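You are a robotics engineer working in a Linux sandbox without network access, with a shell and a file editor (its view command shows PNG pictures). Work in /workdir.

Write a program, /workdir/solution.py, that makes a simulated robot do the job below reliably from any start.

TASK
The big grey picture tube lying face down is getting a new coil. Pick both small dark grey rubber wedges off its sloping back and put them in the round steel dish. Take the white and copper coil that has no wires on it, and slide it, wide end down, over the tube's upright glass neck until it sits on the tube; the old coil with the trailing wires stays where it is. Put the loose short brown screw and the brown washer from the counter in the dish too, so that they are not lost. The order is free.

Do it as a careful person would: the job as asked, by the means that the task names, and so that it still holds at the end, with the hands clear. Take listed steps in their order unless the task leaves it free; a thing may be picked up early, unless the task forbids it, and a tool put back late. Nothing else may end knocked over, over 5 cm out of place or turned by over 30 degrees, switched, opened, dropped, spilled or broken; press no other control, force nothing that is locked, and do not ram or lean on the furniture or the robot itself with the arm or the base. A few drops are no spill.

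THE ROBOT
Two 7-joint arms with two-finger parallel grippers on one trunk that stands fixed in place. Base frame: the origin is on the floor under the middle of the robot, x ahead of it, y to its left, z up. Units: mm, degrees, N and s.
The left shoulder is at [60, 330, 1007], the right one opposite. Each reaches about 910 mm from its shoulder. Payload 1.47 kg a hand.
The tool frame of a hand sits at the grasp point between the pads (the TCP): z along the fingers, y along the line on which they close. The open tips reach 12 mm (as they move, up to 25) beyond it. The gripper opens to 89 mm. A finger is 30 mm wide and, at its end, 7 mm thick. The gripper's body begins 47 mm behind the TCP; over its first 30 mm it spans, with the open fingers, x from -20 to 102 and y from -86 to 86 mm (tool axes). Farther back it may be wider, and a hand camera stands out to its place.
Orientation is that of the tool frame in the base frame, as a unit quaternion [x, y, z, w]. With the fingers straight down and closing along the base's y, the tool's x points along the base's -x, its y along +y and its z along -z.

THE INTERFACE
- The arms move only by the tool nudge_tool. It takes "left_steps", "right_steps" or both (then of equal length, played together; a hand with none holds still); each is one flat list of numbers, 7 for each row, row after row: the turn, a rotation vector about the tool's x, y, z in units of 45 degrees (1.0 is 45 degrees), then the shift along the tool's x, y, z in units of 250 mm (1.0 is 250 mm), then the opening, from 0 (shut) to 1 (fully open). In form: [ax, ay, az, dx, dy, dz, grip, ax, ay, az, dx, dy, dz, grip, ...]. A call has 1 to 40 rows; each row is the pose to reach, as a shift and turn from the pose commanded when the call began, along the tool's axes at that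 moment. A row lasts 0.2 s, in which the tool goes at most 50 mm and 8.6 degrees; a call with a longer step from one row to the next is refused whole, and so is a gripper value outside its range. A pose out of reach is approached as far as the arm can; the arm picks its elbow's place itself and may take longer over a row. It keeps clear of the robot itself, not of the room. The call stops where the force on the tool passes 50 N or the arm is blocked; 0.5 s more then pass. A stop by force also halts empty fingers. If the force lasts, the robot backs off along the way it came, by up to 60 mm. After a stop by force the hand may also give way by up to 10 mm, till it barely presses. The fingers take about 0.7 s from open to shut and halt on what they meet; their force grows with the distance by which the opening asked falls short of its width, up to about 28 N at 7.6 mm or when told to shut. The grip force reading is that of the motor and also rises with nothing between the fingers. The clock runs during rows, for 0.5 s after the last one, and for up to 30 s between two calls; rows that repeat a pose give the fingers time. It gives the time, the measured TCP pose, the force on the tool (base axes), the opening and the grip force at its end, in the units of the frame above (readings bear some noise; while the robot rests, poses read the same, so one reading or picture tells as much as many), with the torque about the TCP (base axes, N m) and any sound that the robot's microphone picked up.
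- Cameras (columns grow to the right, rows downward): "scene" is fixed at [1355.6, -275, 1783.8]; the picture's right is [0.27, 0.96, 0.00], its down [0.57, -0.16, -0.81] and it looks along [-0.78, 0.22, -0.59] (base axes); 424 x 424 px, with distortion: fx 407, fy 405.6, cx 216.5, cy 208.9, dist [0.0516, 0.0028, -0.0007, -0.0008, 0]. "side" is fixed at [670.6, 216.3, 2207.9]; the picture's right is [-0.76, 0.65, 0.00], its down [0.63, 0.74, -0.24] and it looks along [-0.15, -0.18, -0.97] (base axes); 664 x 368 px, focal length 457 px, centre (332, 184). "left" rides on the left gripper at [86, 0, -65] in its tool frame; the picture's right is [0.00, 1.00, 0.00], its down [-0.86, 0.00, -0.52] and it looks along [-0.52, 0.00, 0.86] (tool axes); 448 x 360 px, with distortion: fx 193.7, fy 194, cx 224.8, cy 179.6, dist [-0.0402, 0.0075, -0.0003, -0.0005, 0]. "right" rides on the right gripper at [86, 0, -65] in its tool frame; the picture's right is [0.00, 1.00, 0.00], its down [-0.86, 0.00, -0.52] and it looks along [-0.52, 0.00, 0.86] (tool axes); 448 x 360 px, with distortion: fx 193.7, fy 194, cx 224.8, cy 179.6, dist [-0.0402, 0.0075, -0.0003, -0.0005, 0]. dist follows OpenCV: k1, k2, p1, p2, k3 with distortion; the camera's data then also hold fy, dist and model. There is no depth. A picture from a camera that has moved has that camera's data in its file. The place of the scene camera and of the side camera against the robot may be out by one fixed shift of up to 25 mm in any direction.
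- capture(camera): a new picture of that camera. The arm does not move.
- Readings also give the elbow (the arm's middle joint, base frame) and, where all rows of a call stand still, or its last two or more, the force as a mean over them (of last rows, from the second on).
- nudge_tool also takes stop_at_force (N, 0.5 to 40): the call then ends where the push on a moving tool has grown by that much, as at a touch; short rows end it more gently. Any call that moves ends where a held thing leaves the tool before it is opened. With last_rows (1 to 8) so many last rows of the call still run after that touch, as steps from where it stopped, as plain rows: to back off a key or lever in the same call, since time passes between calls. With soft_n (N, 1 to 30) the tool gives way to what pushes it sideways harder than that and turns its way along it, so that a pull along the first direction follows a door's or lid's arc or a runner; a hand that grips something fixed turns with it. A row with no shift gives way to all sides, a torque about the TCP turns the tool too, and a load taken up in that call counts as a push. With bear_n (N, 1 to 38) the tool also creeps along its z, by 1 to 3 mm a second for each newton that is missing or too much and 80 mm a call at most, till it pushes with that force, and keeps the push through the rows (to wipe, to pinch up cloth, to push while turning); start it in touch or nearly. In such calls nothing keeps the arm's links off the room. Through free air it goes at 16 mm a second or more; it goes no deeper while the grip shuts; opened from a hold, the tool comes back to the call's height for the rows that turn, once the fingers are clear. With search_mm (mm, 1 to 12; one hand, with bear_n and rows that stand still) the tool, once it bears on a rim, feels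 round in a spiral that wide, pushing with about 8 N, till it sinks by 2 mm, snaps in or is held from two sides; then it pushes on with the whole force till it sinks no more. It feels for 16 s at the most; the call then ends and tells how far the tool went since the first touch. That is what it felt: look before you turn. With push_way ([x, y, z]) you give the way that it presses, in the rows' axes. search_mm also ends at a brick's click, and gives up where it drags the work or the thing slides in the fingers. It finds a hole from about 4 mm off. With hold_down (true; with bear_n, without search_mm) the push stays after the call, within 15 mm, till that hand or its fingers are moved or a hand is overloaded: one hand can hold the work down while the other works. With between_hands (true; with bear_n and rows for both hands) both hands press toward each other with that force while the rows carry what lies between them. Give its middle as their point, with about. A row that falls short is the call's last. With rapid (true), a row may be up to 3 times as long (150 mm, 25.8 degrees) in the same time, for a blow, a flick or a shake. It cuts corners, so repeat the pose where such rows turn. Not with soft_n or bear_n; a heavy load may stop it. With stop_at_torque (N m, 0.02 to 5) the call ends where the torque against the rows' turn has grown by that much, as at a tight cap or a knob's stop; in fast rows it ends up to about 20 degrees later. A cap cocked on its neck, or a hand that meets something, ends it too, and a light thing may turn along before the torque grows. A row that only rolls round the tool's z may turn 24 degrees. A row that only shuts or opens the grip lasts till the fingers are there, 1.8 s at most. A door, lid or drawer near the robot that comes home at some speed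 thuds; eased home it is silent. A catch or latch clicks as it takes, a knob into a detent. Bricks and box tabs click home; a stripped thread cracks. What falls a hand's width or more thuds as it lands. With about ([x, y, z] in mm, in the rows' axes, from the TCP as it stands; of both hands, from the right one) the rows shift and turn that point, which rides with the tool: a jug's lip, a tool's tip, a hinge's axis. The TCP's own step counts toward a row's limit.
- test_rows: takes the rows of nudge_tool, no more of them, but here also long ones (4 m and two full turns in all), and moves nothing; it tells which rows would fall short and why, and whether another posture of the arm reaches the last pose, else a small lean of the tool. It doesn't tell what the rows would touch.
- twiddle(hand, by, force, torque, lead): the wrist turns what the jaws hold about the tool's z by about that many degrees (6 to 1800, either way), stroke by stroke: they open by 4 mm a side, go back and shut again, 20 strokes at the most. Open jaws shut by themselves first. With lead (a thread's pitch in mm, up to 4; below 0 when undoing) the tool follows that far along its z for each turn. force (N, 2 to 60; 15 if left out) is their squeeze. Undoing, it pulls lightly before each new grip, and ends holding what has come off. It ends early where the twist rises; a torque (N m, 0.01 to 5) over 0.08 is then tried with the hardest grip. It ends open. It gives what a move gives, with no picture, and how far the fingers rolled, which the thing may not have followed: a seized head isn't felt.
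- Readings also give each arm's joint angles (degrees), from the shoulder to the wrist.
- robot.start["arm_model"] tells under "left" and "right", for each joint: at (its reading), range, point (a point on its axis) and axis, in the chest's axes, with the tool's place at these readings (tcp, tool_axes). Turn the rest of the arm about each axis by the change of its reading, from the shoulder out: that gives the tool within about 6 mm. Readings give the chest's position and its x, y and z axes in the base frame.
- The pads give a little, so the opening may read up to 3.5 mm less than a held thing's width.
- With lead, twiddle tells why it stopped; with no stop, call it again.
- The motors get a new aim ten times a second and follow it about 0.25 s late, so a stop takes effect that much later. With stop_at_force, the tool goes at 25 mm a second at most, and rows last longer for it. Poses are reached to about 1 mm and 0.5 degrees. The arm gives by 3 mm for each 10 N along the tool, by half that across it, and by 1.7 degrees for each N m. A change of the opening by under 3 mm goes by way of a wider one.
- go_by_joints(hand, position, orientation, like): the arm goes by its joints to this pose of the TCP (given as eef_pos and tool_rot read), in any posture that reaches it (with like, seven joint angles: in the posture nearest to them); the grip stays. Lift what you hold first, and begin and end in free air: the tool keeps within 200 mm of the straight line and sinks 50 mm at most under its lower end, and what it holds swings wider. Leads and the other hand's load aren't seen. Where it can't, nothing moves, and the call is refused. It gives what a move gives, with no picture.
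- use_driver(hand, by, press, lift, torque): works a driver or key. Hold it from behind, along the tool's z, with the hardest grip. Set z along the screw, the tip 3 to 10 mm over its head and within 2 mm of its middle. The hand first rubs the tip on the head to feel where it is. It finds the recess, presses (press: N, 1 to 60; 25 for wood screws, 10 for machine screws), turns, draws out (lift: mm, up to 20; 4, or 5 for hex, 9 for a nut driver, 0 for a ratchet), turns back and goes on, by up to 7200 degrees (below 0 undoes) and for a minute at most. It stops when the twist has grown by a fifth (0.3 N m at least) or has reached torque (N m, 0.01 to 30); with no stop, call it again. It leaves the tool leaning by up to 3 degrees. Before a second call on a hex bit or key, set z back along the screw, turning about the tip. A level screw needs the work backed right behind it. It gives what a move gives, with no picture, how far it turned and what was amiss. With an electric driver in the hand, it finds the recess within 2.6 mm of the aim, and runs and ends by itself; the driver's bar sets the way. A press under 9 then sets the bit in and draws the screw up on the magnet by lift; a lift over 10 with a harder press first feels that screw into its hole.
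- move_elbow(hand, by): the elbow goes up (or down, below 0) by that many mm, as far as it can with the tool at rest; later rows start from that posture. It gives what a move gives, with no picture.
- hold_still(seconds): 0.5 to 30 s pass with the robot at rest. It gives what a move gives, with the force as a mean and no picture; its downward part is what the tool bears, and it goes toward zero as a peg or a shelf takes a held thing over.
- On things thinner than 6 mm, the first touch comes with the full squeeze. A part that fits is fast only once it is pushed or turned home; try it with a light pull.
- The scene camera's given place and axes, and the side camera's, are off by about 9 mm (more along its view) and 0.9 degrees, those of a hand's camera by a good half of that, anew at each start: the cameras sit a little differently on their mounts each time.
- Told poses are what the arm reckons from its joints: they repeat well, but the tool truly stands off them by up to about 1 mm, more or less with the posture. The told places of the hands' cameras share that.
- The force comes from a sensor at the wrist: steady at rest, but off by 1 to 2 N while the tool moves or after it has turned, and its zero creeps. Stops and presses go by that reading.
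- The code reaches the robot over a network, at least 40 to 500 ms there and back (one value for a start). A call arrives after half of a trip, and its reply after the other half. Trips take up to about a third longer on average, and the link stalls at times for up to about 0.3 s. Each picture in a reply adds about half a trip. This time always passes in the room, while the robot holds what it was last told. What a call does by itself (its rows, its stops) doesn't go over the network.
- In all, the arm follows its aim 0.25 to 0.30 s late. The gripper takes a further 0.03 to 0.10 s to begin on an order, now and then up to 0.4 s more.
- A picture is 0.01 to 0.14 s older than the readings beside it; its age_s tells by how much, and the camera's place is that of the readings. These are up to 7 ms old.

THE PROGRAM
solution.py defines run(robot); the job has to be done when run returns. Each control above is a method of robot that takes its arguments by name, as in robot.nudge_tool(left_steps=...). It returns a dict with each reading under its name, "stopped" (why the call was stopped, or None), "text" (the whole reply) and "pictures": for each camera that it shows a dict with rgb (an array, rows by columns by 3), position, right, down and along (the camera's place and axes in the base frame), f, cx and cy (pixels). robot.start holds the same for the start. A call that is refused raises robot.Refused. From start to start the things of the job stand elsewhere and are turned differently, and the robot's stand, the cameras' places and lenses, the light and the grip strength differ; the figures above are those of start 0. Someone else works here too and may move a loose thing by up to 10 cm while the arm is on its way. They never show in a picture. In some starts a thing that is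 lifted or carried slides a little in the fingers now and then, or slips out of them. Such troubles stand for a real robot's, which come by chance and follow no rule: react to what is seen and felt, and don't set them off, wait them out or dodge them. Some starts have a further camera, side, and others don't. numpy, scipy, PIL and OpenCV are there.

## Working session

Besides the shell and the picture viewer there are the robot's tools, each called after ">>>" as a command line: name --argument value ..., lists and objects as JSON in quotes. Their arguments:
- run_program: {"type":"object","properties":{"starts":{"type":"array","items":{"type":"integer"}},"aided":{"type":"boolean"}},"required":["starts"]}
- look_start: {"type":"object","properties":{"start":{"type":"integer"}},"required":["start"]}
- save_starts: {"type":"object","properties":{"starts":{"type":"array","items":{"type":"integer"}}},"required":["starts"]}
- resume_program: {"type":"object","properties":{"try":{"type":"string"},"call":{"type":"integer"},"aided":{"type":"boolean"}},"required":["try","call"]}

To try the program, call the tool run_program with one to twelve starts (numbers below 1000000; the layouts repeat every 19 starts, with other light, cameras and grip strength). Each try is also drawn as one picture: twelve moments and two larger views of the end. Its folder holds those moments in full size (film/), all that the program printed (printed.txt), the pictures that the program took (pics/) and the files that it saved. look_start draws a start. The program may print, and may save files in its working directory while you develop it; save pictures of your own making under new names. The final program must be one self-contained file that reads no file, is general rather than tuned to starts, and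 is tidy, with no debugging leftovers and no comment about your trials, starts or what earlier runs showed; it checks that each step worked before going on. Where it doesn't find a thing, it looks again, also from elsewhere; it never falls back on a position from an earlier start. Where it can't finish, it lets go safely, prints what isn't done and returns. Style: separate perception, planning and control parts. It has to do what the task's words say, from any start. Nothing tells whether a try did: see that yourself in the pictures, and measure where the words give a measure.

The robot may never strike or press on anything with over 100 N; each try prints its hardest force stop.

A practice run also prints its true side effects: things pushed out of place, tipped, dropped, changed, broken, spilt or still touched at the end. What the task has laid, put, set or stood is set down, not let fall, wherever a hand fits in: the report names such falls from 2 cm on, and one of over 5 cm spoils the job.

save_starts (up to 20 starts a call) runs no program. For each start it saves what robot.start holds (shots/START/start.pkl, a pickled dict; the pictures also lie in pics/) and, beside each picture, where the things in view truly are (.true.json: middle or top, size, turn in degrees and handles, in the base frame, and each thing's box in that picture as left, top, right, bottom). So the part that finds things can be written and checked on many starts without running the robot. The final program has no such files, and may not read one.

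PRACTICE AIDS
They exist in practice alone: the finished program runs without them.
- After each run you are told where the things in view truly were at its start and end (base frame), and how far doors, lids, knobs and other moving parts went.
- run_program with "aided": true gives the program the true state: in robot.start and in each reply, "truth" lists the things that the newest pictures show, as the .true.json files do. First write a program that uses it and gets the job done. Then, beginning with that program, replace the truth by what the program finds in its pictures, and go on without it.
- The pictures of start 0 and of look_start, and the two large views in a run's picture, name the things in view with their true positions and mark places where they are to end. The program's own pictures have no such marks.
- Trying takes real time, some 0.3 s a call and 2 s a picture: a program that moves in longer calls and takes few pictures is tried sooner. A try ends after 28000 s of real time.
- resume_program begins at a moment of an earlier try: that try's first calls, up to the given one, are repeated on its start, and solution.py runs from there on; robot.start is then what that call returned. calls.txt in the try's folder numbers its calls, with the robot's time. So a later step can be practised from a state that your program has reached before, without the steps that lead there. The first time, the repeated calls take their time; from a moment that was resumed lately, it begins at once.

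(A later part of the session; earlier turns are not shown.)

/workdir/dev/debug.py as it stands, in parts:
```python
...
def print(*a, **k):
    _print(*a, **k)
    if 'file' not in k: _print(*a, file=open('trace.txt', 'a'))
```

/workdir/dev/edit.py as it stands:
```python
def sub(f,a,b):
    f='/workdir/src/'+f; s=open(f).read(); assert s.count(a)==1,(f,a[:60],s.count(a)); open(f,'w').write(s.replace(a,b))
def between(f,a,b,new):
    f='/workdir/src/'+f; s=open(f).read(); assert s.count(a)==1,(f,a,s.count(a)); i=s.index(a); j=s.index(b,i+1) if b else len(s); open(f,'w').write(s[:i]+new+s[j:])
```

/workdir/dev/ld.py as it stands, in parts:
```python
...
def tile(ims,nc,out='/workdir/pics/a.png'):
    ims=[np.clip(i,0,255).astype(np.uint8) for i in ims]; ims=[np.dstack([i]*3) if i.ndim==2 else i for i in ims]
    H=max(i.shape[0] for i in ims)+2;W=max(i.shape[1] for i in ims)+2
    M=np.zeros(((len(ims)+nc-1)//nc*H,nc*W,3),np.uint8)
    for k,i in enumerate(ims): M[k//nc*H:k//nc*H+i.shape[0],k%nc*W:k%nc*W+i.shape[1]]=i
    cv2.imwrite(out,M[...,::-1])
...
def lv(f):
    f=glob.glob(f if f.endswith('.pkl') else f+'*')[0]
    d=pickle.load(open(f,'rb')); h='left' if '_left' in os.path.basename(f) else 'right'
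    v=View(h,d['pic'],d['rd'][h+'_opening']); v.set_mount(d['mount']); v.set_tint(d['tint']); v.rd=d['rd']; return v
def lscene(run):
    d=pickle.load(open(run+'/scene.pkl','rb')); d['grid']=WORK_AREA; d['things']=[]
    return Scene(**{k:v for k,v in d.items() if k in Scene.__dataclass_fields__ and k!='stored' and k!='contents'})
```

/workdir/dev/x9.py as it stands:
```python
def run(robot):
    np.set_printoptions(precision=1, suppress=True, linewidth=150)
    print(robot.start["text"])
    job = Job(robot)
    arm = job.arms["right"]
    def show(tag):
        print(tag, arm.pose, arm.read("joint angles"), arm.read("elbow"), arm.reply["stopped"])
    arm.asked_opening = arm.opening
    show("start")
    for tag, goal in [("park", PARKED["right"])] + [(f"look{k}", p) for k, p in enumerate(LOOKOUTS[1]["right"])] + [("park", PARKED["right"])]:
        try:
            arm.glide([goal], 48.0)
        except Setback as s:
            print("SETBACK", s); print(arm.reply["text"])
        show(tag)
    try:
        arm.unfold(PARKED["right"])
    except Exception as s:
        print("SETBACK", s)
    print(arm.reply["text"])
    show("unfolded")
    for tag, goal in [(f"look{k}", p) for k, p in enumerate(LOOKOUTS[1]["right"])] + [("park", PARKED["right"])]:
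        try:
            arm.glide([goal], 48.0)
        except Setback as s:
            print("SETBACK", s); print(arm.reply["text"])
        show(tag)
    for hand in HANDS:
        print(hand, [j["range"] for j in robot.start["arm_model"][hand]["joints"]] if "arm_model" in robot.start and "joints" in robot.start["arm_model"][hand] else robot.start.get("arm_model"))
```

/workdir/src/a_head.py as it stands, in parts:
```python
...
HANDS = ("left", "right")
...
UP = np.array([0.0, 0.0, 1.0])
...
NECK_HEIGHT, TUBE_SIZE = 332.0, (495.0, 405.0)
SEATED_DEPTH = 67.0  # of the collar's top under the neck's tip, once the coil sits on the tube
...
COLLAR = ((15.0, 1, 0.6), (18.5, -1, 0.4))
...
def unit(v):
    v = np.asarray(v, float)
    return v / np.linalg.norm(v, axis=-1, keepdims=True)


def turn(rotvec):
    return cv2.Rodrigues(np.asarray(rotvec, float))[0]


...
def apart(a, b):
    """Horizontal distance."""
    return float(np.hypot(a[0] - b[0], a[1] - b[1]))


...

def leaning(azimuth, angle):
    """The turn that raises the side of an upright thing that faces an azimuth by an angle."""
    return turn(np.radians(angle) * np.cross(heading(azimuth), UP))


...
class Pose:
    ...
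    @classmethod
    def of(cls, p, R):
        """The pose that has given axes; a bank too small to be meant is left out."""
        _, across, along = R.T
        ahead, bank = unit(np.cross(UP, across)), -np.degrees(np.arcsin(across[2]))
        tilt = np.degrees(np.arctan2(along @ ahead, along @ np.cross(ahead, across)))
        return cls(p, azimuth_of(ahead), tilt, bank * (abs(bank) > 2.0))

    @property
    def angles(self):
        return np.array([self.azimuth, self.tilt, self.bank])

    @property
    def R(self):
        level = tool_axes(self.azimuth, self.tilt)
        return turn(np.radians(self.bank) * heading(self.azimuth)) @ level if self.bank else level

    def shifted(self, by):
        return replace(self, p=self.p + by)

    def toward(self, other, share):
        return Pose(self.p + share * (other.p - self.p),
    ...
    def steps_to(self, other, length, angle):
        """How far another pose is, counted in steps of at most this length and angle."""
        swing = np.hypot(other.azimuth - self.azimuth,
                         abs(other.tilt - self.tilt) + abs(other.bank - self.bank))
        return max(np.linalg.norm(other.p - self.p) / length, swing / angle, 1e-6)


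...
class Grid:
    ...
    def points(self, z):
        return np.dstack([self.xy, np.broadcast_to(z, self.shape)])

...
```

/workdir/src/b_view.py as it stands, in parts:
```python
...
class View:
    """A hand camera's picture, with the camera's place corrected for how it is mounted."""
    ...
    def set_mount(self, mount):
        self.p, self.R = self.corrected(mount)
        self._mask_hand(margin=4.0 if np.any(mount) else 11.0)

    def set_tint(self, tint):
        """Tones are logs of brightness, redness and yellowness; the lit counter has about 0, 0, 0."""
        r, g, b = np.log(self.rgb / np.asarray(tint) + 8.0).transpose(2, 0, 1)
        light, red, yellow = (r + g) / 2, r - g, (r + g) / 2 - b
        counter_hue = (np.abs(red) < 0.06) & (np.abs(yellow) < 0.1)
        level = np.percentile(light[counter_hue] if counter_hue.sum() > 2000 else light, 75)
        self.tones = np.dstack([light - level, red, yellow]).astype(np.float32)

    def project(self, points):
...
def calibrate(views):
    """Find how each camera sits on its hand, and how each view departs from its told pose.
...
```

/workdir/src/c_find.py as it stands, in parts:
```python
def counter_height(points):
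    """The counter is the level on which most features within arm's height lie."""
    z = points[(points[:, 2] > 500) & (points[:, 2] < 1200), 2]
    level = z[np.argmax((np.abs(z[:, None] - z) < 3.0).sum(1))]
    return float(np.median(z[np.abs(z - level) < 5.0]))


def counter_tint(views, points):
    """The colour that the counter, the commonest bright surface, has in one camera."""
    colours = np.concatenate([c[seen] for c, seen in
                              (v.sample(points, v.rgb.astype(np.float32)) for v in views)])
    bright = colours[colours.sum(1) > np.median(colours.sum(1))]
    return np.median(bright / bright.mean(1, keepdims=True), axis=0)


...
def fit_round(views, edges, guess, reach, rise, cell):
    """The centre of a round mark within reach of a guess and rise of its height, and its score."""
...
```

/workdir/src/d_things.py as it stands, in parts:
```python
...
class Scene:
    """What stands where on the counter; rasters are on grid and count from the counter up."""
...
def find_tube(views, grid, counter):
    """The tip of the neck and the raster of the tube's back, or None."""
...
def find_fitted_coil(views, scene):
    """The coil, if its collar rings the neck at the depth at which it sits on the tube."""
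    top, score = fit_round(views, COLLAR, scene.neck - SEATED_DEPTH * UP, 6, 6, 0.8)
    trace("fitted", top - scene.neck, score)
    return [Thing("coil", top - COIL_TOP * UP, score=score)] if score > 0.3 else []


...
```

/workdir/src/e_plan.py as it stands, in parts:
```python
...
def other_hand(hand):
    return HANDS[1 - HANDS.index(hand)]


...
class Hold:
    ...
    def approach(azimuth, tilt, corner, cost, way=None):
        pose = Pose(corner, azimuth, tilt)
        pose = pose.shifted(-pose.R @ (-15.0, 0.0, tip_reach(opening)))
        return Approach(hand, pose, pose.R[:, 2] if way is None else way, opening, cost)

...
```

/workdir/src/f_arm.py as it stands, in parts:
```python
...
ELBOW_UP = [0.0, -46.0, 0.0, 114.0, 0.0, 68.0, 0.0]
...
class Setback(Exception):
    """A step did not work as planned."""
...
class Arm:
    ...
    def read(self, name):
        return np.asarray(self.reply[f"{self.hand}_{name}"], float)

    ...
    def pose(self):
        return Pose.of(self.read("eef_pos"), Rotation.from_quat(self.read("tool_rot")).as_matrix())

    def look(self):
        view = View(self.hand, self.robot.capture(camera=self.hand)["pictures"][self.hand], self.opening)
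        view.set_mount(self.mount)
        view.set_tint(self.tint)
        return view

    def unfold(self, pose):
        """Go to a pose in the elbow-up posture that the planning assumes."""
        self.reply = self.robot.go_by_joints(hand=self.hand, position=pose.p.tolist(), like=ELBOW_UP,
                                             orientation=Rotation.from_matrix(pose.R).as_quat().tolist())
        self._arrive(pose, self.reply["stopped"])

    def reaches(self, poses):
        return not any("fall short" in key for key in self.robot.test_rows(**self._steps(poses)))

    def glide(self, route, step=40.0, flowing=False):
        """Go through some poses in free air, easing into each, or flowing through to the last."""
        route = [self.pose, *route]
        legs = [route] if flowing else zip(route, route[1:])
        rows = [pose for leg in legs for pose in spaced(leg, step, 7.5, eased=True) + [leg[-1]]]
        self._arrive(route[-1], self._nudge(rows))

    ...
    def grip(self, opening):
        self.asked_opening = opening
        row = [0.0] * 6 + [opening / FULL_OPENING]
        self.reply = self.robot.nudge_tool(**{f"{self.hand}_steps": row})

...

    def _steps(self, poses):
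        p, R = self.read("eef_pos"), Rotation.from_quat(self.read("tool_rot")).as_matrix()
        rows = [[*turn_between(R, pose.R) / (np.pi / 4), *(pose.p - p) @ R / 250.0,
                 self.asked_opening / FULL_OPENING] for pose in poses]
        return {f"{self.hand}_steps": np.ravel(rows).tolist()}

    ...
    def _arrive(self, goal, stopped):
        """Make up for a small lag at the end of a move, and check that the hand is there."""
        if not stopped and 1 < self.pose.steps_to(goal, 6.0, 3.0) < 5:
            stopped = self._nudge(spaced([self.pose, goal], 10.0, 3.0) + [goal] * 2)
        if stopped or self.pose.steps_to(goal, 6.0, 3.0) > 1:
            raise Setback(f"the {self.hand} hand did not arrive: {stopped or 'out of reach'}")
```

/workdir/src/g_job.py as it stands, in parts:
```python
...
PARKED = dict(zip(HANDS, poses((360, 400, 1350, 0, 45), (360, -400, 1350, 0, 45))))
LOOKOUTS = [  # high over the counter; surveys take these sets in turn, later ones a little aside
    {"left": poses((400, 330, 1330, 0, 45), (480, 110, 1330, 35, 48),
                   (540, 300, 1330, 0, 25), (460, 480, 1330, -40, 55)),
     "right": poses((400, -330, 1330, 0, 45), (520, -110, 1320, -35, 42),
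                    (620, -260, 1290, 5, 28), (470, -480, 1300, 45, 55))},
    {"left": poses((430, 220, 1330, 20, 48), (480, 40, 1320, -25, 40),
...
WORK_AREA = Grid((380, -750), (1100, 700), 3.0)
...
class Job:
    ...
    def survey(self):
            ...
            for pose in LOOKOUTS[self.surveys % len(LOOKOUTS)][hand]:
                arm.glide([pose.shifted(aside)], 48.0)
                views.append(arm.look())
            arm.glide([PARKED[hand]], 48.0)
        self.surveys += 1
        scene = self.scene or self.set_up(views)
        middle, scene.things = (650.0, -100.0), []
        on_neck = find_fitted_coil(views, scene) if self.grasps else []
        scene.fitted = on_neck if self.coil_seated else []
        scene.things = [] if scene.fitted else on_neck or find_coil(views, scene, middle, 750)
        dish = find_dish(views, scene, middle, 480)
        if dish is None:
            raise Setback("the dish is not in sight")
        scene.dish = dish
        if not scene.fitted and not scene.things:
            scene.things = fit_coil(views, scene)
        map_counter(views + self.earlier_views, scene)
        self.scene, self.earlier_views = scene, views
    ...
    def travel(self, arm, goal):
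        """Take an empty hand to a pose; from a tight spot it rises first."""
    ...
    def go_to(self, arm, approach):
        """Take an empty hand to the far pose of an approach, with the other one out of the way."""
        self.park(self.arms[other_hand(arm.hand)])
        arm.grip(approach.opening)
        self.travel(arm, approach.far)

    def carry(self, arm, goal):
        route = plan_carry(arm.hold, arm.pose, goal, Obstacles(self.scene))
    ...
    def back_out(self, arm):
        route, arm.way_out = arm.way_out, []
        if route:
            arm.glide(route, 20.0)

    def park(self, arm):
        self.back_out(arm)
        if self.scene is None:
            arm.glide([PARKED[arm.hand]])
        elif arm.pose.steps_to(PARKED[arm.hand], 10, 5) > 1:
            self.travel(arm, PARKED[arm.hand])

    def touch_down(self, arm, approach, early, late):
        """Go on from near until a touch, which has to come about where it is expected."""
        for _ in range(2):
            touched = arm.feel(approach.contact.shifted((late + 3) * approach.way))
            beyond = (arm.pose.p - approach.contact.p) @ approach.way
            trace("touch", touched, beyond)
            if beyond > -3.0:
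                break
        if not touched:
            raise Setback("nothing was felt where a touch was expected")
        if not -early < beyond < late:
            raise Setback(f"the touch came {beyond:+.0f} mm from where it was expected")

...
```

```bash
cd /workdir && cut -c1-300 runs/045_start80/printed.txt | sed -n 90,140p | grep -v "^left_\|^chest"; cat > dev/t51.py <<'EOF'
import glob, pickle, numpy as np, os
np.set_printoptions(precision=0, suppress=True, linewidth=170)
for run in sorted(glob.glob('/workdir/runs/0[234]*_start*')):
    out = []; lo = {'left': 999, 'right': 999}; mx5 = {'left': 0, 'right': 0}
    for f in sorted(glob.glob(run + '/snap*.pkl'), key=lambda f: int(os.path.basename(f)[4:].split('_')[0])):
        d = pickle.load(open(f, 'rb'))['rd']
        for h in ('left', 'right'):
            j = np.array(d[h + '_joint angles'])
            lo[h] = min(lo[h], j[5]); mx5[h] = max(mx5[h], abs(j[4]))
    if lo['left'] < 999:
        print(os.path.basename(run), 'min j6', {k: round(v) for k, v in lo.items()}, 'max|j5|', {k: round(v) for k, v in mx5.items()}, 'FLIP' if min(lo.values()) < 0 else '')
EOF
python3 dev/t51.py
```

```text
right_elbow: [52.8, -297.8, 1303.0]
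unfolded Pose(p=array([ 360. , -399.5, 1350.1]), azimuth=0.0, tilt=np.float64(45.02822529763502), bank=np.float64(-0.0)) [ -55.8  -15.8   13.6   68.3 -148.3  -89.5  149.1] [  52.8 -297.8 1303. ] None
look0 Pose(p=array([ 430.1, -420.3, 1299.4]), azimuth=14.793417845074494, tilt=np.float64(37.77320798256593), bank=np.float64(-0.0)) [ -50.3    2.    21.8   59.2 -155.7  -89.7  142.6] [ 113.1 -362.9 1297.9] None
SETBACK the right hand did not arrive: out of reach
t: 258.2
right_eef_pos: [498.4, -400.9, 1290.3]
right_tool_rot: [0.955, 0.027, 0.295, -0.008]
right_force: [-0.2, 0.4, -0.1]
right_moment: [-0.04, -0.04, -0.04]
right_opening: 45.6
right_grasp_force: 0.1
right_joint angles: [-18.3, 21.3, 10.2, 30.1, -176.3, -95.4, 168.3]
right_elbow: [210.0, -370.0, 1260.9]
right hand out of reach, approached as far as the arm can: row 3 (row 3: joint 5, 6 at its end (1 is at the shoulder); short by 5.0 mm and 1.0 degrees)
right joints allow a turn about the tool's z of: [10.0, -340.0]
look1 Pose(p=array([ 498.4, -400.9, 1290.3]), azimuth=3.227392979625954, tilt=np.float64(34.33084277389401), bank=np.float64(-0.0)) [ -18.3   21.3   10.2   30.1 -176.3  -95.4  168.3] [ 210.  -370.  1260.9] None
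SETBACK the right hand did not arrive: out of reach
t: 259.3
right_eef_pos: [502.9, -375.3, 1289.2]
right_tool_rot: [0.956, 0.026, 0.292, -0.009]
right_force: [0.4, 0.5, 0.3]
right_moment: [-0.05, 0.07, -0.04]
right_opening: 45.6
right_grasp_force: 0.0
right_joint angles: [-12.1, 21.1, 6.2, 30.3, -176.5, -95.3, 171.3]
right_elbow: [211.9, -356.9, 1261.0]
right hand out of reach, approached as far as the arm can: row 2 (row 2: joint 5, 6 at its end (1 is at the shoulder); short by 9.0 mm and 1.0 degrees)
right joints allow a turn about the tool's z of: [0.0, -340.0]
look2 Pose(p=array([ 502.9, -375.3, 1289.2]), azimuth=3.1511646594487575, tilt=np.float64(33.972654987124415), bank=np.float64(0.0)) [ -12.1   21.1    6.2   30.3 -176.5  -95.3  171.3] [ 211.9 -356.9 1261. ] None
022_start20 min j6 {'left': 48, 'right': 93} max|j5| {'left': 110, 'right': 46} 
023_start24 min j6 {'left': 42, 'right': 92} max|j5| {'left': 36, 'right': 44} 
025_start25 min j6 {'left': 6, 'right': 48} max|j5| {'left': 50, 'right': 64} 
025_start26 min j6 {'left': 44, 'right': 36} max|j5| {'left': 128, 'right': 103} 
025_start28 min j6 {'left': 7, 'right': 45} max|j5| {'left': 60, 'right': 62} 
025_start29 min j6 {'left': 8, 'right': 43} max|j5| {'left': 69, 'right': 62} 
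026_start30 min j6 {'left': 9, 'right': 12} max|j5| {'left': 61, 'right': 65} 
026_start31 min j6 {'left': 7, 'right': 14} max|j5| {'left': 49, 'right': 68} 
026_start32 min j6 {'left': 6, 'right': 12} max|j5| {'left': 50, 'right': 86} 
026_start33 min j6 {'left': 8, 'right': 51} max|j5| {'left': 50, 'right': 60} 
026_start34 min j6 {'left': 2, 'right': 48} max|j5| {'left': 80, 'right': 66} 
026_start35 min j6 {'left': 4, 'right': 50} max|j5| {'left': 51, 'right': 61} 
027_start35 min j6 {'left': 7, 'right': 70} max|j5| {'left': 50, 'right': 44} 
028_start35 min j6 {'left': 7, 'right': 70} max|j5| {'left': 49, 'right': 45} 
029_start35 min j6 {'left': 7, 'right': 71} max|j5| {'left': 48, 'right': 46} 
030_start35 min j6 {'left': 7, 'right': 70} max|j5| {'left': 48, 'right': 45} 
031_start35 min j6 {'left': 7, 'right': 70} max|j5| {'left': 49, 'right': 44} 
032_start22 min j6 {'left': 38, 'right': 8} max|j5| {'left': 123, 'right': 70} 
032_start36 min j6 {'left': 52, 'right': 2} max|j5| {'left': 122, 'right': 73} 
032_start37 min j6 {'left': 40, 'right': 68} max|j5| {'left': 139, 'right': 108} 
032_start38 min j6 {'left': 18, 'right': 46} max|j5| {'left': 72, 'right': 61} 
032_start39 min j6 {'left': 25, 'right': 38} max|j5| {'left': 82, 'right': 61} 
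032_start40 min j6 {'left': 45, 'right': 28} max|j5| {'left': 116, 'right': 61} 
032_start41 min j6 {'left': 13, 'right': 16} max|j5| {'left': 63, 'right': 77} 
032_start42 min j6 {'left': 14, 'right': 8} max|j5| {'left': 100, 'right': 74} 
032_start43 min j6 {'left': 18, 'right': 40} max|j5| {'left': 79, 'right': 61} 
032_start44 min j6 {'left': 7, 'right': 48} max|j5| {'left': 50, 'right': 65} 
032_start45 min j6 {'left': 0, 'right': 10} max|j5| {'left': 53, 'right': 68} FLIP
032_start46 min j6 {'left': 40, 'right': 36} max|j5| {'left': 139, 'right': 125} 
033_start37 min j6 {'left': -1, 'right': 49} max|j5| {'left': 127, 'right': 60} FLIP
033_start46 min j6 {'left': -4, 'right': 51} max|j5| {'left': 66, 'right': 60} FLIP
033_start47 min j6 {'left': 6, 'right': 43} max|j5| {'left': 59, 'right': 61} 
033_start48 min j6 {'left': 3, 'right': 45} max|j5| {'left': 54, 'right': 60} 
033_start49 min j6 {'left': 14, 'right': 12} max|j5| {'left': 76, 'right': 66} 
033_start50 min j6 {'left': 8, 'right': 13} max|j5| {'left': 70, 'right': 65} 
033_start51 min j6 {'left': 6, 'right': 8} max|j5| {'left': 50, 'right': 81} 
033_start52 min j6 {'left': 5, 'right': 43} max|j5| {'left': 51, 'right': 64} 
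033_start53 min j6 {'left': 2, 'right': 42} max|j5| {'left': 52, 'right': 65} 
033_start54 min j6 {'left': 5, 'right': 50} max|j5| {'left': 50, 'right': 61} 
033_start55 min j6 {'left': 1, 'right': 6} max|j5| {'left': 83, 'right': 64} 
033_start56 min j6 {'left': -1, 'right': 48} max|j5| {'left': 66, 'right': 61} FLIP
034_start37 min j6 {'left': 37, 'right': 8} max|j5| {'left': 101, 'right': 95} 
035_start35 min j6 {'left': 38, 'right': 57} max|j5| {'left': 111, 'right': 60} 
036_start35 min j6 {'left': 54, 'right': 56} max|j5| {'left': 124, 'right': 105} 
037_start35 min j6 {'left': 38, 'right': 51} max|j5| {'left': 146, 'right': 72} 
038_start35 min j6 {'left': 37, 'right': -39} max|j5| {'left': 134, 'right': 64} FLIP
039_start35 min j6 {'left': 6, 'right': -18} max|j5| {'left': 68, 'right': 15} FLIP
040_start35 min j6 {'left': 7, 'right': 57} max|j5| {'left': 33, 'right': 44} 
041_start35 min j6 {'left': 7, 'right': 58} max|j5| {'left': 31, 'right': 44} 
042_start57 min j6 {'left': 8, 'right': 41} max|j5| {'left': 60, 'right': 70} 
042_start58 min j6 {'left': 6, 'right': 42} max|j5| {'left': 128, 'right': 60} 
042_start59 min j6 {'left': 1, 'right': 68} max|j5| {'left': 56, 'right': 61} 
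042_start60 min j6 {'left': 4, 'right': 13} max|j5| {'left': 49, 'right': 72} 
042_start61 min j6 {'left': 17, 'right': 10} max|j5| {'left': 102, 'right': 77} 
042_start62 min j6 {'left': 4, 'right': 38} max|j5| {'left': 61, 'right': 60} 
042_start63 min j6 {'left': 6, 'right': 48} max|j5| {'left': 49, 'right': 61} 
042_start64 min j6 {'left': 0, 'right': 12} max|j5| {'left': 56, 'right': 72} 
042_start65 min j6 {'left': -3, 'right': 49} max|j5| {'left': 67, 'right': 61} FLIP
042_start66 min j6 {'left': 6, 'right': 45} max|j5| {'left': 58, 'right': 61} 
042_start67 min j6 {'left': 3, 'right': 47} max|j5| {'left': 80, 'right': 81} 
042_start68 min j6 {'left': 10, 'right': 14} max|j5| {'left': 58, 'right': 69} 
043_start53 min j6 {'left': 68, 'right': 6} max|j5| {'left': 120, 'right': 71} 
043_start57 min j6 {'left': 68, 'right': 44} max|j5| {'left': 48, 'right': 94} 
043_start58 min j6 {'left': 64, 'right': 6} max|j5| {'left': 20, 'right': 34} 
043_start59 min j6 {'left': 13, 'right': 6} max|j5| {'left': 86, 'right': 60} 
043_start60 min j6 {'left': 67, 'right': 13} max|j5| {'left': 48, 'right': 76} 
043_start64 min j6 {'left': 65, 'right': 1} max|j5| {'left': 21, 'right': 46} 
```

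```bash
cd /workdir && cat dev/ld.py; cat dev/edit.py; cat > dev/t52.py <<'EOF'
import pickle, glob
exec(open('/workdir/dev/ld.py').read())
np.set_printoptions(precision=0, suppress=True, linewidth=170)
st = pickle.load(open(sorted(glob.glob('/workdir/shots/*/start.pkl'))[0], 'rb'))
print([k for k in st if 'chest' in k], st['chest position'], st['arm_model'].keys(), st['arm_model']['right'].keys())
def tool_at(model, joints):
    p, R = np.array(model["tcp"]), np.array(model["tool_axes"]).T
    for angle, at, point, axis in list(zip(joints, model["at"], model["point"], model["axis"]))[::-1]:
        swing = turn(np.radians(angle - at) * unit(axis))
        p, R = point + swing @ (p - point), swing @ R
    return p, R
m = st['arm_model']['right']
j0 = np.array([-45.5, -14.7, 8.4, 67.6, -152.7, -88.4, 152.4])
for s in np.linspace(0, 1, 13):
    p, R = tool_at(m, j0 + s * (np.array(ELBOW_UP) - j0))
    print(round(s, 2), p + st['chest position'], 100 * R[:, 2], 100 * R[:, 0])
print(tool_at(st['arm_model']['left'], [-9.8, -47.6, -5.6, 109.1, 7.0, 74.9, -14.6]))
print(tool_at(st['arm_model']['left'], ELBOW_UP))
EOF
python3 dev/t52.py; ls runs/044_start77/pics | head -80 | tr '\n' ' '
```

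```text
import pickle,glob,json,os,sys,numpy as np
src=''.join(open(f).read() for f in sorted(glob.glob('/workdir/src/[a-z]_*.py')))
exec(compile(src,'solution_src','exec'))
def trace(*what):
    print(*[np.round(w, 2 if np.ndim(w) == 0 else 1) if isinstance(w, (float, np.floating, np.ndarray)) else w for w in what])
def truth(s):
    th={}
    for f in glob.glob(f'/workdir/shots/{s%19}/pics/*.true.json'):
        for t in json.load(open(f))['things']: th[(t['name'],tuple(t['centre']))]=t
    T={}
    for (n,c),t in sorted(th.items()): T.setdefault(n,[]).append(t)
    T['neck']=np.array(T['picture tube'][0]['centre'])+[-27,4,166]
    return T
def loadview(f,mounts=None):
    d=pickle.load(open(f,'rb')); h='left' if '_left' in os.path.basename(f) else 'right'
    v=View(h,d['pic'],d['rd'][h+'_opening']); v.rd=d['rd']
    if mounts: v.set_mount(mounts[h])
    return v
def survey(run):
    V=[loadview(f) for f in sorted(glob.glob(run+'/*survey.pkl'))]
    c=run+'/cal.cache'
    if os.path.exists(c) and not os.environ.get('RECAL'):
        m,P=pickle.load(open(c,'rb'))
        for v in V: v.set_mount(m[v.hand])
    else:
        m,P=calibrate(V); pickle.dump((m,P),open(c,'wb'))
    return V,m,P
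def sn(run): return int(run.split('start')[-1])
RUNS=sorted(glob.glob('/workdir/runs/009_*'),key=sn)
def tile(ims,nc,out='/workdir/pics/a.png'):
    ims=[np.clip(i,0,255).astype(np.uint8) for i in ims]; ims=[np.dstack([i]*3) if i.ndim==2 else i for i in ims]
    H=max(i.shape[0] for i in ims)+2;W=max(i.shape[1] for i in ims)+2
    M=np.zeros(((len(ims)+nc-1)//nc*H,nc*W,3),np.uint8)
    for k,i in enumerate(ims): M[k//nc*H:k//nc*H+i.shape[0],k%nc*W:k%nc*W+i.shape[1]]=i
    cv2.imwrite(out,M[...,::-1])
def tinted(run):
    V,m,P=survey(run); z=counter_height(P)
    g=Grid((380,-750),(1100,700),6.0); tints={}
    for h in HANDS:
        tints[h]=counter_tint([v for v in V if v.hand==h],g.points(z))
    for v in V: v.set_tint(tints[v.hand])
    return V,z,P
r=lambda a,n=1:np.round(np.asarray(a,float),n)
np.set_printoptions(suppress=True,linewidth=200)
def lv(f):
    f=glob.glob(f if f.endswith('.pkl') else f+'*')[0]
    d=pickle.load(open(f,'rb')); h='left' if '_left' in os.path.basename(f) else 'right'
    v=View(h,d['pic'],d['rd'][h+'_opening']); v.set_mount(d['mount']); v.set_tint(d['tint']); v.rd=d['rd']; return v
def lscene(run):
    d=pickle.load(open(run+'/scene.pkl','rb')); d['grid']=WORK_AREA; d['things']=[]
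    return Scene(**{k:v for k,v in d.items() if k in Scene.__dataclass_fields__ and k!='stored' and k!='contents'})
def sub(f,a,b):
    f='/workdir/src/'+f; s=open(f).read(); assert s.count(a)==1,(f,a[:60],s.count(a)); open(f,'w').write(s.replace(a,b))
def between(f,a,b,new):
    f='/workdir/src/'+f; s=open(f).read(); assert s.count(a)==1,(f,a,s.count(a)); i=s.index(a); j=s.index(b,i+1) if b else len(s); open(f,'w').write(s[:i]+new+s[j:])
['chest position', 'chest axes'] [-0.1, -0.2, 1006.9] dict_keys(['left', 'right']) dict_keys(['at', 'range', 'point', 'axis', 'slides', 'tcp', 'tool_axes'])
0.0 [ 361. -401. 1349.] [ 70.   1. -71.] [71. -1. 70.]
0.08 [ 412. -351. 1391.] [ 87.  14. -48.] [45. 18. 87.]
0.17 [ 443. -305. 1449.] [ 95.  24. -21.] [14. 27. 95.]
0.25 [ 455. -274. 1515.] [96. 27.  6.] [-14.  27.  95.]
0.33 [ 452. -264. 1578.] [93. 22. 30.] [-35.  25.  90.]
0.42 [ 441. -278. 1628.] [88.  8. 46.] [-47.  23.  86.]
0.5 [ 430. -311. 1655.] [85. -9. 51.] [-49.  20.  85.]
0.58 [ 425. -353. 1653.] [ 85. -27.  45.] [-43.  16.  89.]
0.67 [ 426. -392. 1620.] [ 87. -41.  29.] [-28.   8.  96.]
0.75 [ 432. -414. 1562.] [ 89. -45.   4.] [ -6.  -3. 100.]
0.83 [ 435. -412. 1485.] [ 89. -39. -24.] [ 21. -11.  97.]
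0.92 [ 427. -383. 1401.] [ 83. -23. -51.] [ 49. -11.  86.]
1.0 [ 400. -330. 1324.] [ 69.  -0. -72.] [72. -0. 69.]
(array([360., 401., 343.]), array([[ 1., -0.,  1.],
       [-0., -1., -0.],
       [ 1.,  0., -1.]]))
(array([400., 330., 317.]), array([[ 1., -0.,  1.],
       [-0., -1., -0.],
       [ 1., -0., -1.]]))
000_left.json 000_left.png 000_right.json 000_right.png 000_scene.json 000_scene.png 000_side.json 000_side.png 009_left.json 009_left.png 011_left.json 011_left.png 014_left.json 014_left.png 016_left.json 016_left.png 021_right.json 021_right.png 024_right.json 024_right.png 026_right.json 026_right.png 029_right.json 029_right.png 035_left.json 035_left.png 038_left.json 038_left.png 048_left.json 048_left.png 054_left.json 054_left.png 061_right.json 061_right.png 063_right.json 063_right.png 072_right.json 072_right.png 080_right.json 080_right.png 086_left.json 086_left.png 088_left.json 088_left.png 095_left.json 095_left.png 098_left.json 098_left.png 101_left.json 101_left.png 103_left.json 103_left.png 106_left.json 106_left.png 108_left.json 108_left.png 110_left.json 110_left.png 112_left.json 112_left.png 114_left.json 114_left.png 121_left.json 121_left.png 123_left.json 123_left.png 125_left.json 125_left.png 127_left.json 127_left.png 135_left.json 135_left.png 141_right.json 141_right.png 143_right.json 143_right.png 155_left.json 155_left.png 157_left.json 157_left.png 
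```

View /workdir/runs/044_start77/film.png

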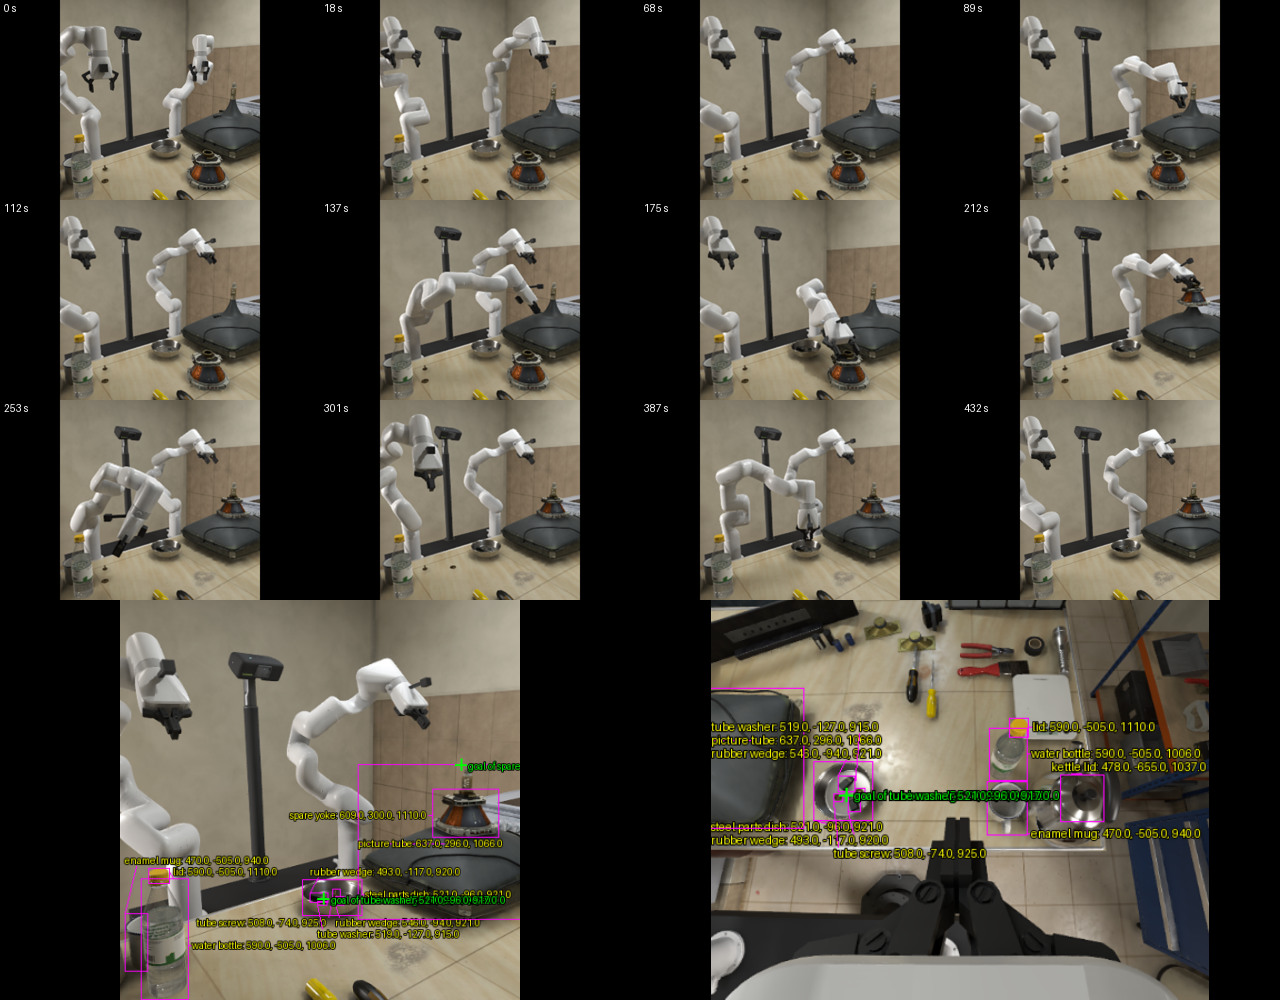

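```bash
cd /workdir && cat runs/044_start77/pics/009_left.json | head -c 600; echo; cat > dev/t53.py <<'EOF'
exec(open('/workdir/dev/ld.py').read())
from PIL import Image
def pv(f, opening=0.0):
    d = json.load(open(f[:-4] + '.json')); d['rgb'] = np.array(Image.open(f).convert('RGB'))
    return View('left' if 'left' in f else 'right', d, opening)
run = sys.argv[1]
F = [f for f in sorted(glob.glob(run + '/pics/*.png')) if not os.path.basename(f).startswith('000')]
V = [pv(f) for f in F[:8]]
mounts, feats = calibrate(V); counter = counter_height(feats)
tints = {h: counter_tint([v for v in V if v.hand == h], WORK_AREA.points(counter)) for h in HANDS}
for v in V: v.set_tint(tints[v.hand])
tube = find_tube(V, WORK_AREA, counter); scene = Scene(WORK_AREA, tube[0][2] - NECK_HEIGHT, *tube)
print(scene.neck)
for k in range(8, len(F) - 7):
    hands = ['left' in f for f in F[k:k + 8]]
    W = [pv(f) for f in F[k:k + 8]]
    if hands == [True] * 4 + [False] * 4 and all(v.told_p[2] > 1330 for v in W):
        for v in W: v.set_mount(mounts[v.hand]); v.set_tint(tints[v.hand])
        print(os.path.basename(F[k]), fit_round(W, COLLAR, scene.neck - SEATED_DEPTH * UP, 6, 6, 0.8), [round(fit_round([v], COLLAR, scene.neck - SEATED_DEPTH * UP, 6, 6, 0.8)[1], 2) for v in W])
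        ims = []
        for v in W:
            u = v.project(scene.neck - SEATED_DEPTH * UP).astype(int); im = np.pad(v.rgb, ((600, 600), (600, 600), (0, 0)))
            ims.append(cv2.resize(im[u[1] + 560:u[1] + 640, u[0] + 560:u[0] + 640], None, fx=3, fy=3, interpolation=cv2.INTER_CUBIC))
        tile(ims, 4, f'/workdir/pics/a{k}.png'); print(f'/workdir/pics/a{k}.png')
EOF
python3 dev/t53.py runs/044_start77; for s in 71 73 79; do python3 dev/t53.py runs/044_start$s; done
```

```text
{"position": [415.6, 330.5, 1435.1], "right": [-0.0, -1.0, 0.0051], "down": [-0.9707, -0.0012, -0.24], "along": [0.24, -0.005, -0.9707], "f": 193.7, "cx": 224.8, "cy": 179.6, "fy": 194.0, "dist": [-0.0402, 0.0075, -0.0003, -0.0005, 0], "model": "radial", "age_s": 0.042}
[ 610.68545041  301.35465094 1235.82130942]
155_left.png (array([ 609.72461733,  300.53956593, 1165.82130942]), 0.26201504468917847) [0.64, 0.21, 0.63, 0.64, 0.0, 0.0, 0.0, 0.24]
/workdir/pics/a34.png
216_left.png (array([ 608.67243603,  300.57423381, 1165.82130942]), 0.3605339527130127) [0.54, 0.61, 0.65, 0.67, 0.0, 0.0, 0.0, 0.0]
/workdir/pics/a50.png
[ 659.59934808  250.70553669 1231.21979294]
102_left.png (array([ 661.89396862,  247.32035663, 1165.71979294]), 0.16738653182983398) [0.32, 0.25, 0.18, 0.29, 0.0, 0.0, 0.0, 0.35]
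/workdir/pics/a18.png
189_left.png (array([ 659.68508832,  250.21944034, 1162.71979294]), 0.4940986633300781) [0.58, 0.62, 0.53, 0.61, 0.0, 0.0, 0.0, 0.0]
/workdir/pics/a40.png
[ 660.36690966  198.62589948 1231.30415821]
159_left.png (array([ 660.01473799,  199.31130399, 1162.80415821]), 0.47328007221221924) [0.59, 0.6, 0.67, 0.52, 0.0, 0.0, 0.0, 0.4]
/workdir/pics/a33.png
[ 708.38975758  199.71559646 1231.09519897]
157_left.png (array([ 709.8982634 ,  199.72267959, 1162.59519897]), 0.4971546530723572) [0.56, 0.49, 0.61, 0.57, 0.0, 0.0, 0.0, 0.51]
/workdir/pics/a32.png
212_left.png (array([ 710.8991902 ,  199.62750866, 1161.09519897]), 0.4562269449234009) [0.4, 0.53, 0.51, 0.51, 0.0, 0.0, 0.0, 0.0]
/workdir/pics/a46.png
```

```bash
cd /workdir && cat > dev/t54.py <<'EOF'
exec(open('/workdir/dev/ld.py').read())
for run in sorted(glob.glob('/workdir/runs/0[34][23]_start*')):
    if not os.path.exists(run + '/scene.pkl'): continue
    scene = lscene(run)
    F = sorted(glob.glob(run + '/snap*'), key=lambda f: int(os.path.basename(f)[4:].split('_')[0]))
    seated = False; k = 0; out = []
    last = pickle.load(open(F[-1], 'rb'))
    cal = {}
    for f in F[8:]:
        d = pickle.load(open(f, 'rb')); cal['left' if '_left' in f else 'right'] = d['mount'], d['tint']
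    if len(cal) < 2: continue
    while k < len(F):
        if F[k].endswith('_seat.pkl') and F[k-1].endswith('centre_on_neck.pkl'): seated = True
        if all(f.endswith('survey.pkl') for f in F[k:k + 8]) and k + 8 <= len(F):
            W = [lv(f) for f in F[k:k + 8]]
            for v in W: v.set_mount(cal[v.hand][0]); v.set_tint(cal[v.hand][1])
            g = scene.neck - SEATED_DEPTH * UP
            near = sorted(W, key=lambda v: apart(v.p, scene.neck))[:4]
            out.append(('SEATED' if seated else 'no', round(fit_round(W, COLLAR, g, 6, 6, 0.8)[1], 2), round(fit_round(near, COLLAR, g, 6, 6, 0.8)[1], 2), round(fit_round(near, COLLAR, g, 6, 9, 0.8)[1], 2)))
            k += 8
        else: k += 1
    print(os.path.basename(run), round(scene.neck[2], 1), out)
EOF
python3 dev/t54.py
```

```text
032_start22 1230.8 [('no', 0.19, 0.2, 0.2), ('no', 0.17, 0.2, 0.2), ('no', 0.23, 0.22, 0.22), ('no', 0.18, 0.17, 0.17), ('no', 0.21, 0.22, 0.22), ('no', 0.18, 0.16, 0.16), ('SEATED', 0.45, 0.5, 0.5), ('SEATED', 0.45, 0.52, 0.52), ('SEATED', 0.45, 0.51, 0.51)]
032_start36 1231.9 [('no', 0.14, 0.14, 0.14), ('no', 0.15, 0.14, 0.14), ('no', 0.16, 0.16, 0.16)]
032_start37 1230.8 [('no', 0.22, 0.22, 0.22), ('no', 0.19, 0.18, 0.18), ('no', 0.21, 0.21, 0.21), ('no', 0.17, 0.16, 0.16), ('no', 0.24, 0.24, 0.24), ('no', 0.15, 0.14, 0.14), ('SEATED', 0.51, 0.51, 0.51), ('SEATED', 0.6, 0.63, 0.63), ('SEATED', 0.51, 0.51, 0.51)]
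032_start38 1231.2 [('no', 0.1, 0.11, 0.12)]
032_start39 1232.2 [('no', 0.12, 0.13, 0.13), ('no', 0.15, 0.16, 0.19)]
032_start40 1231.2 [('no', 0.14, 0.16, 0.16), ('no', 0.21, 0.21, 0.21), ('no', 0.13, 0.14, 0.14)]
032_start41 1231.8 [('no', 0.17, 0.15, 0.15), ('SEATED', 0.39, 0.41, 0.41)]
032_start42 1230.4 [('no', 0.16, 0.16, 0.16)]
032_start43 1231.4 [('no', 0.19, 0.19, 0.19)]
032_start44 1232.4 [('no', 0.17, 0.16, 0.18), ('SEATED', 0.58, 0.59, 0.59)]
032_start45 1229.4 [('no', 0.14, 0.17, 0.17)]
032_start46 1229.6 [('no', 0.18, 0.18, 0.18), ('no', 0.17, 0.16, 0.16), ('no', 0.17, 0.16, 0.16), ('no', 0.16, 0.14, 0.14), ('no', 0.23, 0.23, 0.23), ('SEATED', 0.56, 0.61, 0.61), ('SEATED', 0.51, 0.51, 0.51), ('SEATED', 0.56, 0.63, 0.63), ('SEATED', 0.5, 0.5, 0.5), ('SEATED', 0.58, 0.64, 0.64), ('SEATED', 0.48, 0.47, 0.47), ('SEATED', 0.58, 0.64, 0.64), ('SEATED', 0.51, 0.51, 0.51), ('SEATED', 0.55, 0.61, 0.61), ('SEATED', 0.52, 0.52, 0.52), ('SEATED', 0.57, 0.63, 0.63)]
033_start37 1231.9 [('no', 0.22, 0.22, 0.22), ('no', 0.16, 0.16, 0.16), ('no', 0.24, 0.24, 0.24), ('no', 0.2, 0.19, 0.19), ('no', 0.21, 0.21, 0.21), ('no', 0.18, 0.17, 0.17), ('no', 0.21, 0.23, 0.23), ('no', 0.14, 0.15, 0.15)]
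033_start46 1228.1 [('no', 0.15, 0.15, 0.15), ('SEATED', 0.56, 0.61, 0.61)]
033_start47 1232.0 [('no', 0.15, 0.14, 0.14)]
033_start48 1232.2 [('no', 0.14, 0.13, 0.13), ('SEATED', 0.47, 0.53, 0.53)]
033_start49 1231.1 [('no', 0.2, 0.2, 0.2), ('no', 0.21, 0.22, 0.22)]
033_start50 1233.1 [('no', 0.24, 0.24, 0.24), ('no', 0.22, 0.23, 0.23)]
033_start51 1229.7 [('no', 0.16, 0.16, 0.16)]
033_start52 1231.5 [('no', 0.17, 0.17, 0.17)]
033_start53 1231.9 [('no', 0.15, 0.15, 0.15)]
033_start54 1231.7 [('no', 0.13, 0.12, 0.12)]
033_start55 1232.2 [('no', 0.14, 0.14, 0.14)]
033_start56 1230.9 [('no', 0.22, 0.22, 0.22)]
042_start57 1232.0 [('no', 0.17, 0.16, 0.17)]
042_start58 1232.2 [('no', 0.1, 0.11, 0.11), ('no', 0.11, 0.11, 0.11), ('no', 0.46, 0.45, 0.45), ('SEATED', 0.43, 0.51, 0.51), ('SEATED', 0.45, 0.45, 0.45), ('SEATED', 0.4, 0.48, 0.48), ('SEATED', 0.47, 0.49, 0.49), ('SEATED', 0.36, 0.48, 0.48), ('SEATED', 0.46, 0.46, 0.46), ('SEATED', 0.41, 0.5, 0.5)]
042_start59 1231.0 [('no', 0.18, 0.18, 0.18)]
042_start60 1231.7 [('no', 0.24, 0.19, 0.19)]
042_start61 1232.9 [('no', 0.13, 0.13, 0.13)]
042_start62 1232.1 [('no', 0.17, 0.17, 0.17)]
042_start63 1230.6 [('no', 0.1, 0.11, 0.11)]
042_start64 1231.2 [('no', 0.25, 0.21, 0.21)]
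042_start65 1235.0 [('no', 0.18, 0.19, 0.19)]
042_start66 1232.7 [('no', 0.13, 0.13, 0.13)]
042_start67 1233.4 [('no', 0.14, 0.14, 0.14), ('no', 0.21, 0.18, 0.18), ('SEATED', 0.5, 0.5, 0.5), ('SEATED', 0.48, 0.51, 0.51), ('SEATED', 0.54, 0.54, 0.54)]
042_start68 1232.9 [('no', 0.22, 0.22, 0.22)]
043_start53 1231.2 [('no', 0.14, 0.14, 0.14), ('no', 0.12, 0.13, 0.14), ('no', 0.2, 0.2, 0.2), ('no', 0.15, 0.14, 0.14), ('no', 0.16, 0.16, 0.16), ('no', 0.13, 0.12, 0.12), ('no', 0.13, 0.13, 0.13), ('no', 0.12, 0.13, 0.13)]
043_start59 1231.0 [('no', 0.18, 0.17, 0.17), ('no', 0.14, 0.14, 0.14), ('no', 0.18, 0.17, 0.17), ('no', 0.2, 0.2, 0.2)]
```

```bash
cd /workdir && cat > /tmp/e.py <<'EOF'
exec(open('/workdir/dev/edit.py').read())
sub('a_head.py', '''def leaning(azimuth, angle):''', '''def tool_at(model, joints):
    """The place and axes of an arm's tool at some joint angles, in the chest's frame."""
    p, R = np.array(model["tcp"]), np.array(model["tool_axes"]).T
    for k in reversed(range(len(joints))):
        swing = turn(np.radians(joints[k] - model["at"][k]) * unit(model["axis"][k]))
        p, R = model["point"][k] + swing @ (p - model["point"][k]), swing @ R
    return p, R


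def leaning(azimuth, angle):''')
between('f_arm.py', '    def unfold(self, pose):', '    def reaches(self', '''    def unfold(self, pose):
        """Go to a pose in the elbow-up posture that the planning assumes.

        A flipped wrist is turned back by stages, in which the hand swings upward.
        """
        start = self.robot.start
        for joints in np.linspace(self.read("joint angles"), ELBOW_UP, 5)[1:-1] if self.flipped else []:
            p, R = tool_at(start["arm_model"][self.hand], joints)
            self._go_by_joints(start["chest position"] + p, R, joints.tolist())
        self._go_by_joints(pose.p, pose.R, ELBOW_UP)
        self._arrive(pose, None)

''')
sub('f_arm.py', '''    def look(self):''', '''    @property
    def flipped(self):
        """Whether the wrist is bent to its other side, on which its joints soon come to their ends."""
        return self.read("joint angles")[5] < 0.0

    def look(self):''')
sub('f_arm.py', '''    def _steps(self, poses):''', '''    def _go_by_joints(self, p, R, like):
        self.reply = self.robot.go_by_joints(hand=self.hand, position=p.tolist(), like=like,
                                             orientation=Rotation.from_matrix(R).as_quat().tolist())
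        if self.reply["stopped"]:
            raise Setback(f"the {self.hand} arm was stopped: {self.reply['stopped']}")

    def _steps(self, poses):''')
between('g_job.py', '    def park(self, arm):', '    def touch_down(', '''    def park(self, arm):
        """Take an empty hand high and aside, and turn its wrist back there if it has flipped."""
        self.back_out(arm)
        goal = PARKED[arm.hand]
        if self.scene is None:
            arm.glide([goal])
        elif arm.pose.steps_to(goal, 10, 5) > 1:
            self.travel(arm, replace(goal, tilt=goal.tilt + 20.0 * arm.flipped))
        if arm.flipped or arm.pose.steps_to(goal, 10, 5) > 1:
            arm.unfold(goal)

''')
sub('g_job.py', '''        self.park(self.arms[other_hand(arm.hand)])
        arm.grip(approach.opening)
''', '''        self.park(self.arms[other_hand(arm.hand)])
        if arm.flipped:
            self.park(arm)
        arm.grip(approach.opening)
''')
sub('g_job.py', '''        scene.fitted = on_neck if self.coil_seated else []
''', '''        scene.fitted = scene.fitted or (on_neck if self.coil_seated else [])
''')
sub('d_things.py', '''    top, score = fit_round(views, COLLAR, scene.neck - SEATED_DEPTH * UP, 6, 6, 0.8)
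''', '''    nearest = sorted(views, key=lambda view: apart(view.p, scene.neck))[:4]
    top, score = fit_round(nearest, COLLAR, scene.neck - SEATED_DEPTH * UP, 6, 6, 0.8)
''')
EOF
cp -r src bak/src_044 && python3 /tmp/e.py && grep -n "def unfold" -A16 src/f_arm.py && sed -i 's/^    for hand in HANDS:$/    for hand in ():/' dev/x9.py && python3 - <<'EOF'
s = open('/workdir/dev/x9.py').read()
s = s.replace('''    for tag, goal in [("park", PARKED["right"])] + [(f"look{k}", p) for k, p in enumerate(LOOKOUTS[1]["right"])] + [("park", PARKED["right"])]:''', '''    for tag, goal in [("look0", LOOKOUTS[1]["right"][0]), ("tilted", replace(PARKED["right"], tilt=65.0))]:''')
s = s.replace('''    show("start")''', '''    show("start")
    old = arm._go_by_joints
    def new(*a):
        old(*a); show("stage"); print(a[0], np.round(a[2]))
    arm._go_by_joints = new''').replace('    print(robot.start["text"])\n', '').replace('''    print(arm.reply["text"])
    show("unfolded")''', '    show("unfolded")')
open('/workdir/dev/x9.py', 'w').write(s)
EOF
sh dev/build.sh dev/x9.py
```

```text
59:    def unfold(self, pose):
60-        """Go to a pose in the elbow-up posture that the planning assumes.
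61-
62-        A flipped wrist is turned back by stages, in which the hand swings upward.
63-        """
64-        start = self.robot.start
65-        for joints in np.linspace(self.read("joint angles"), ELBOW_UP, 5)[1:-1] if self.flipped else []:
66-            p, R = tool_at(start["arm_model"][self.hand], joints)
67-            self._go_by_joints(start["chest position"] + p, R, joints.tolist())
68-        self._go_by_joints(pose.p, pose.R, ELBOW_UP)
69-        self._arrive(pose, None)
70-
71-    def reaches(self, poses):
72-        return not any("fall short" in key for key in self.robot.test_rows(**self._steps(poses)))
73-
74-    def glide(self, route, step=40.0, flowing=False):
75-        """Go through some poses in free air, easing into each, or flowing through to the last."""
```

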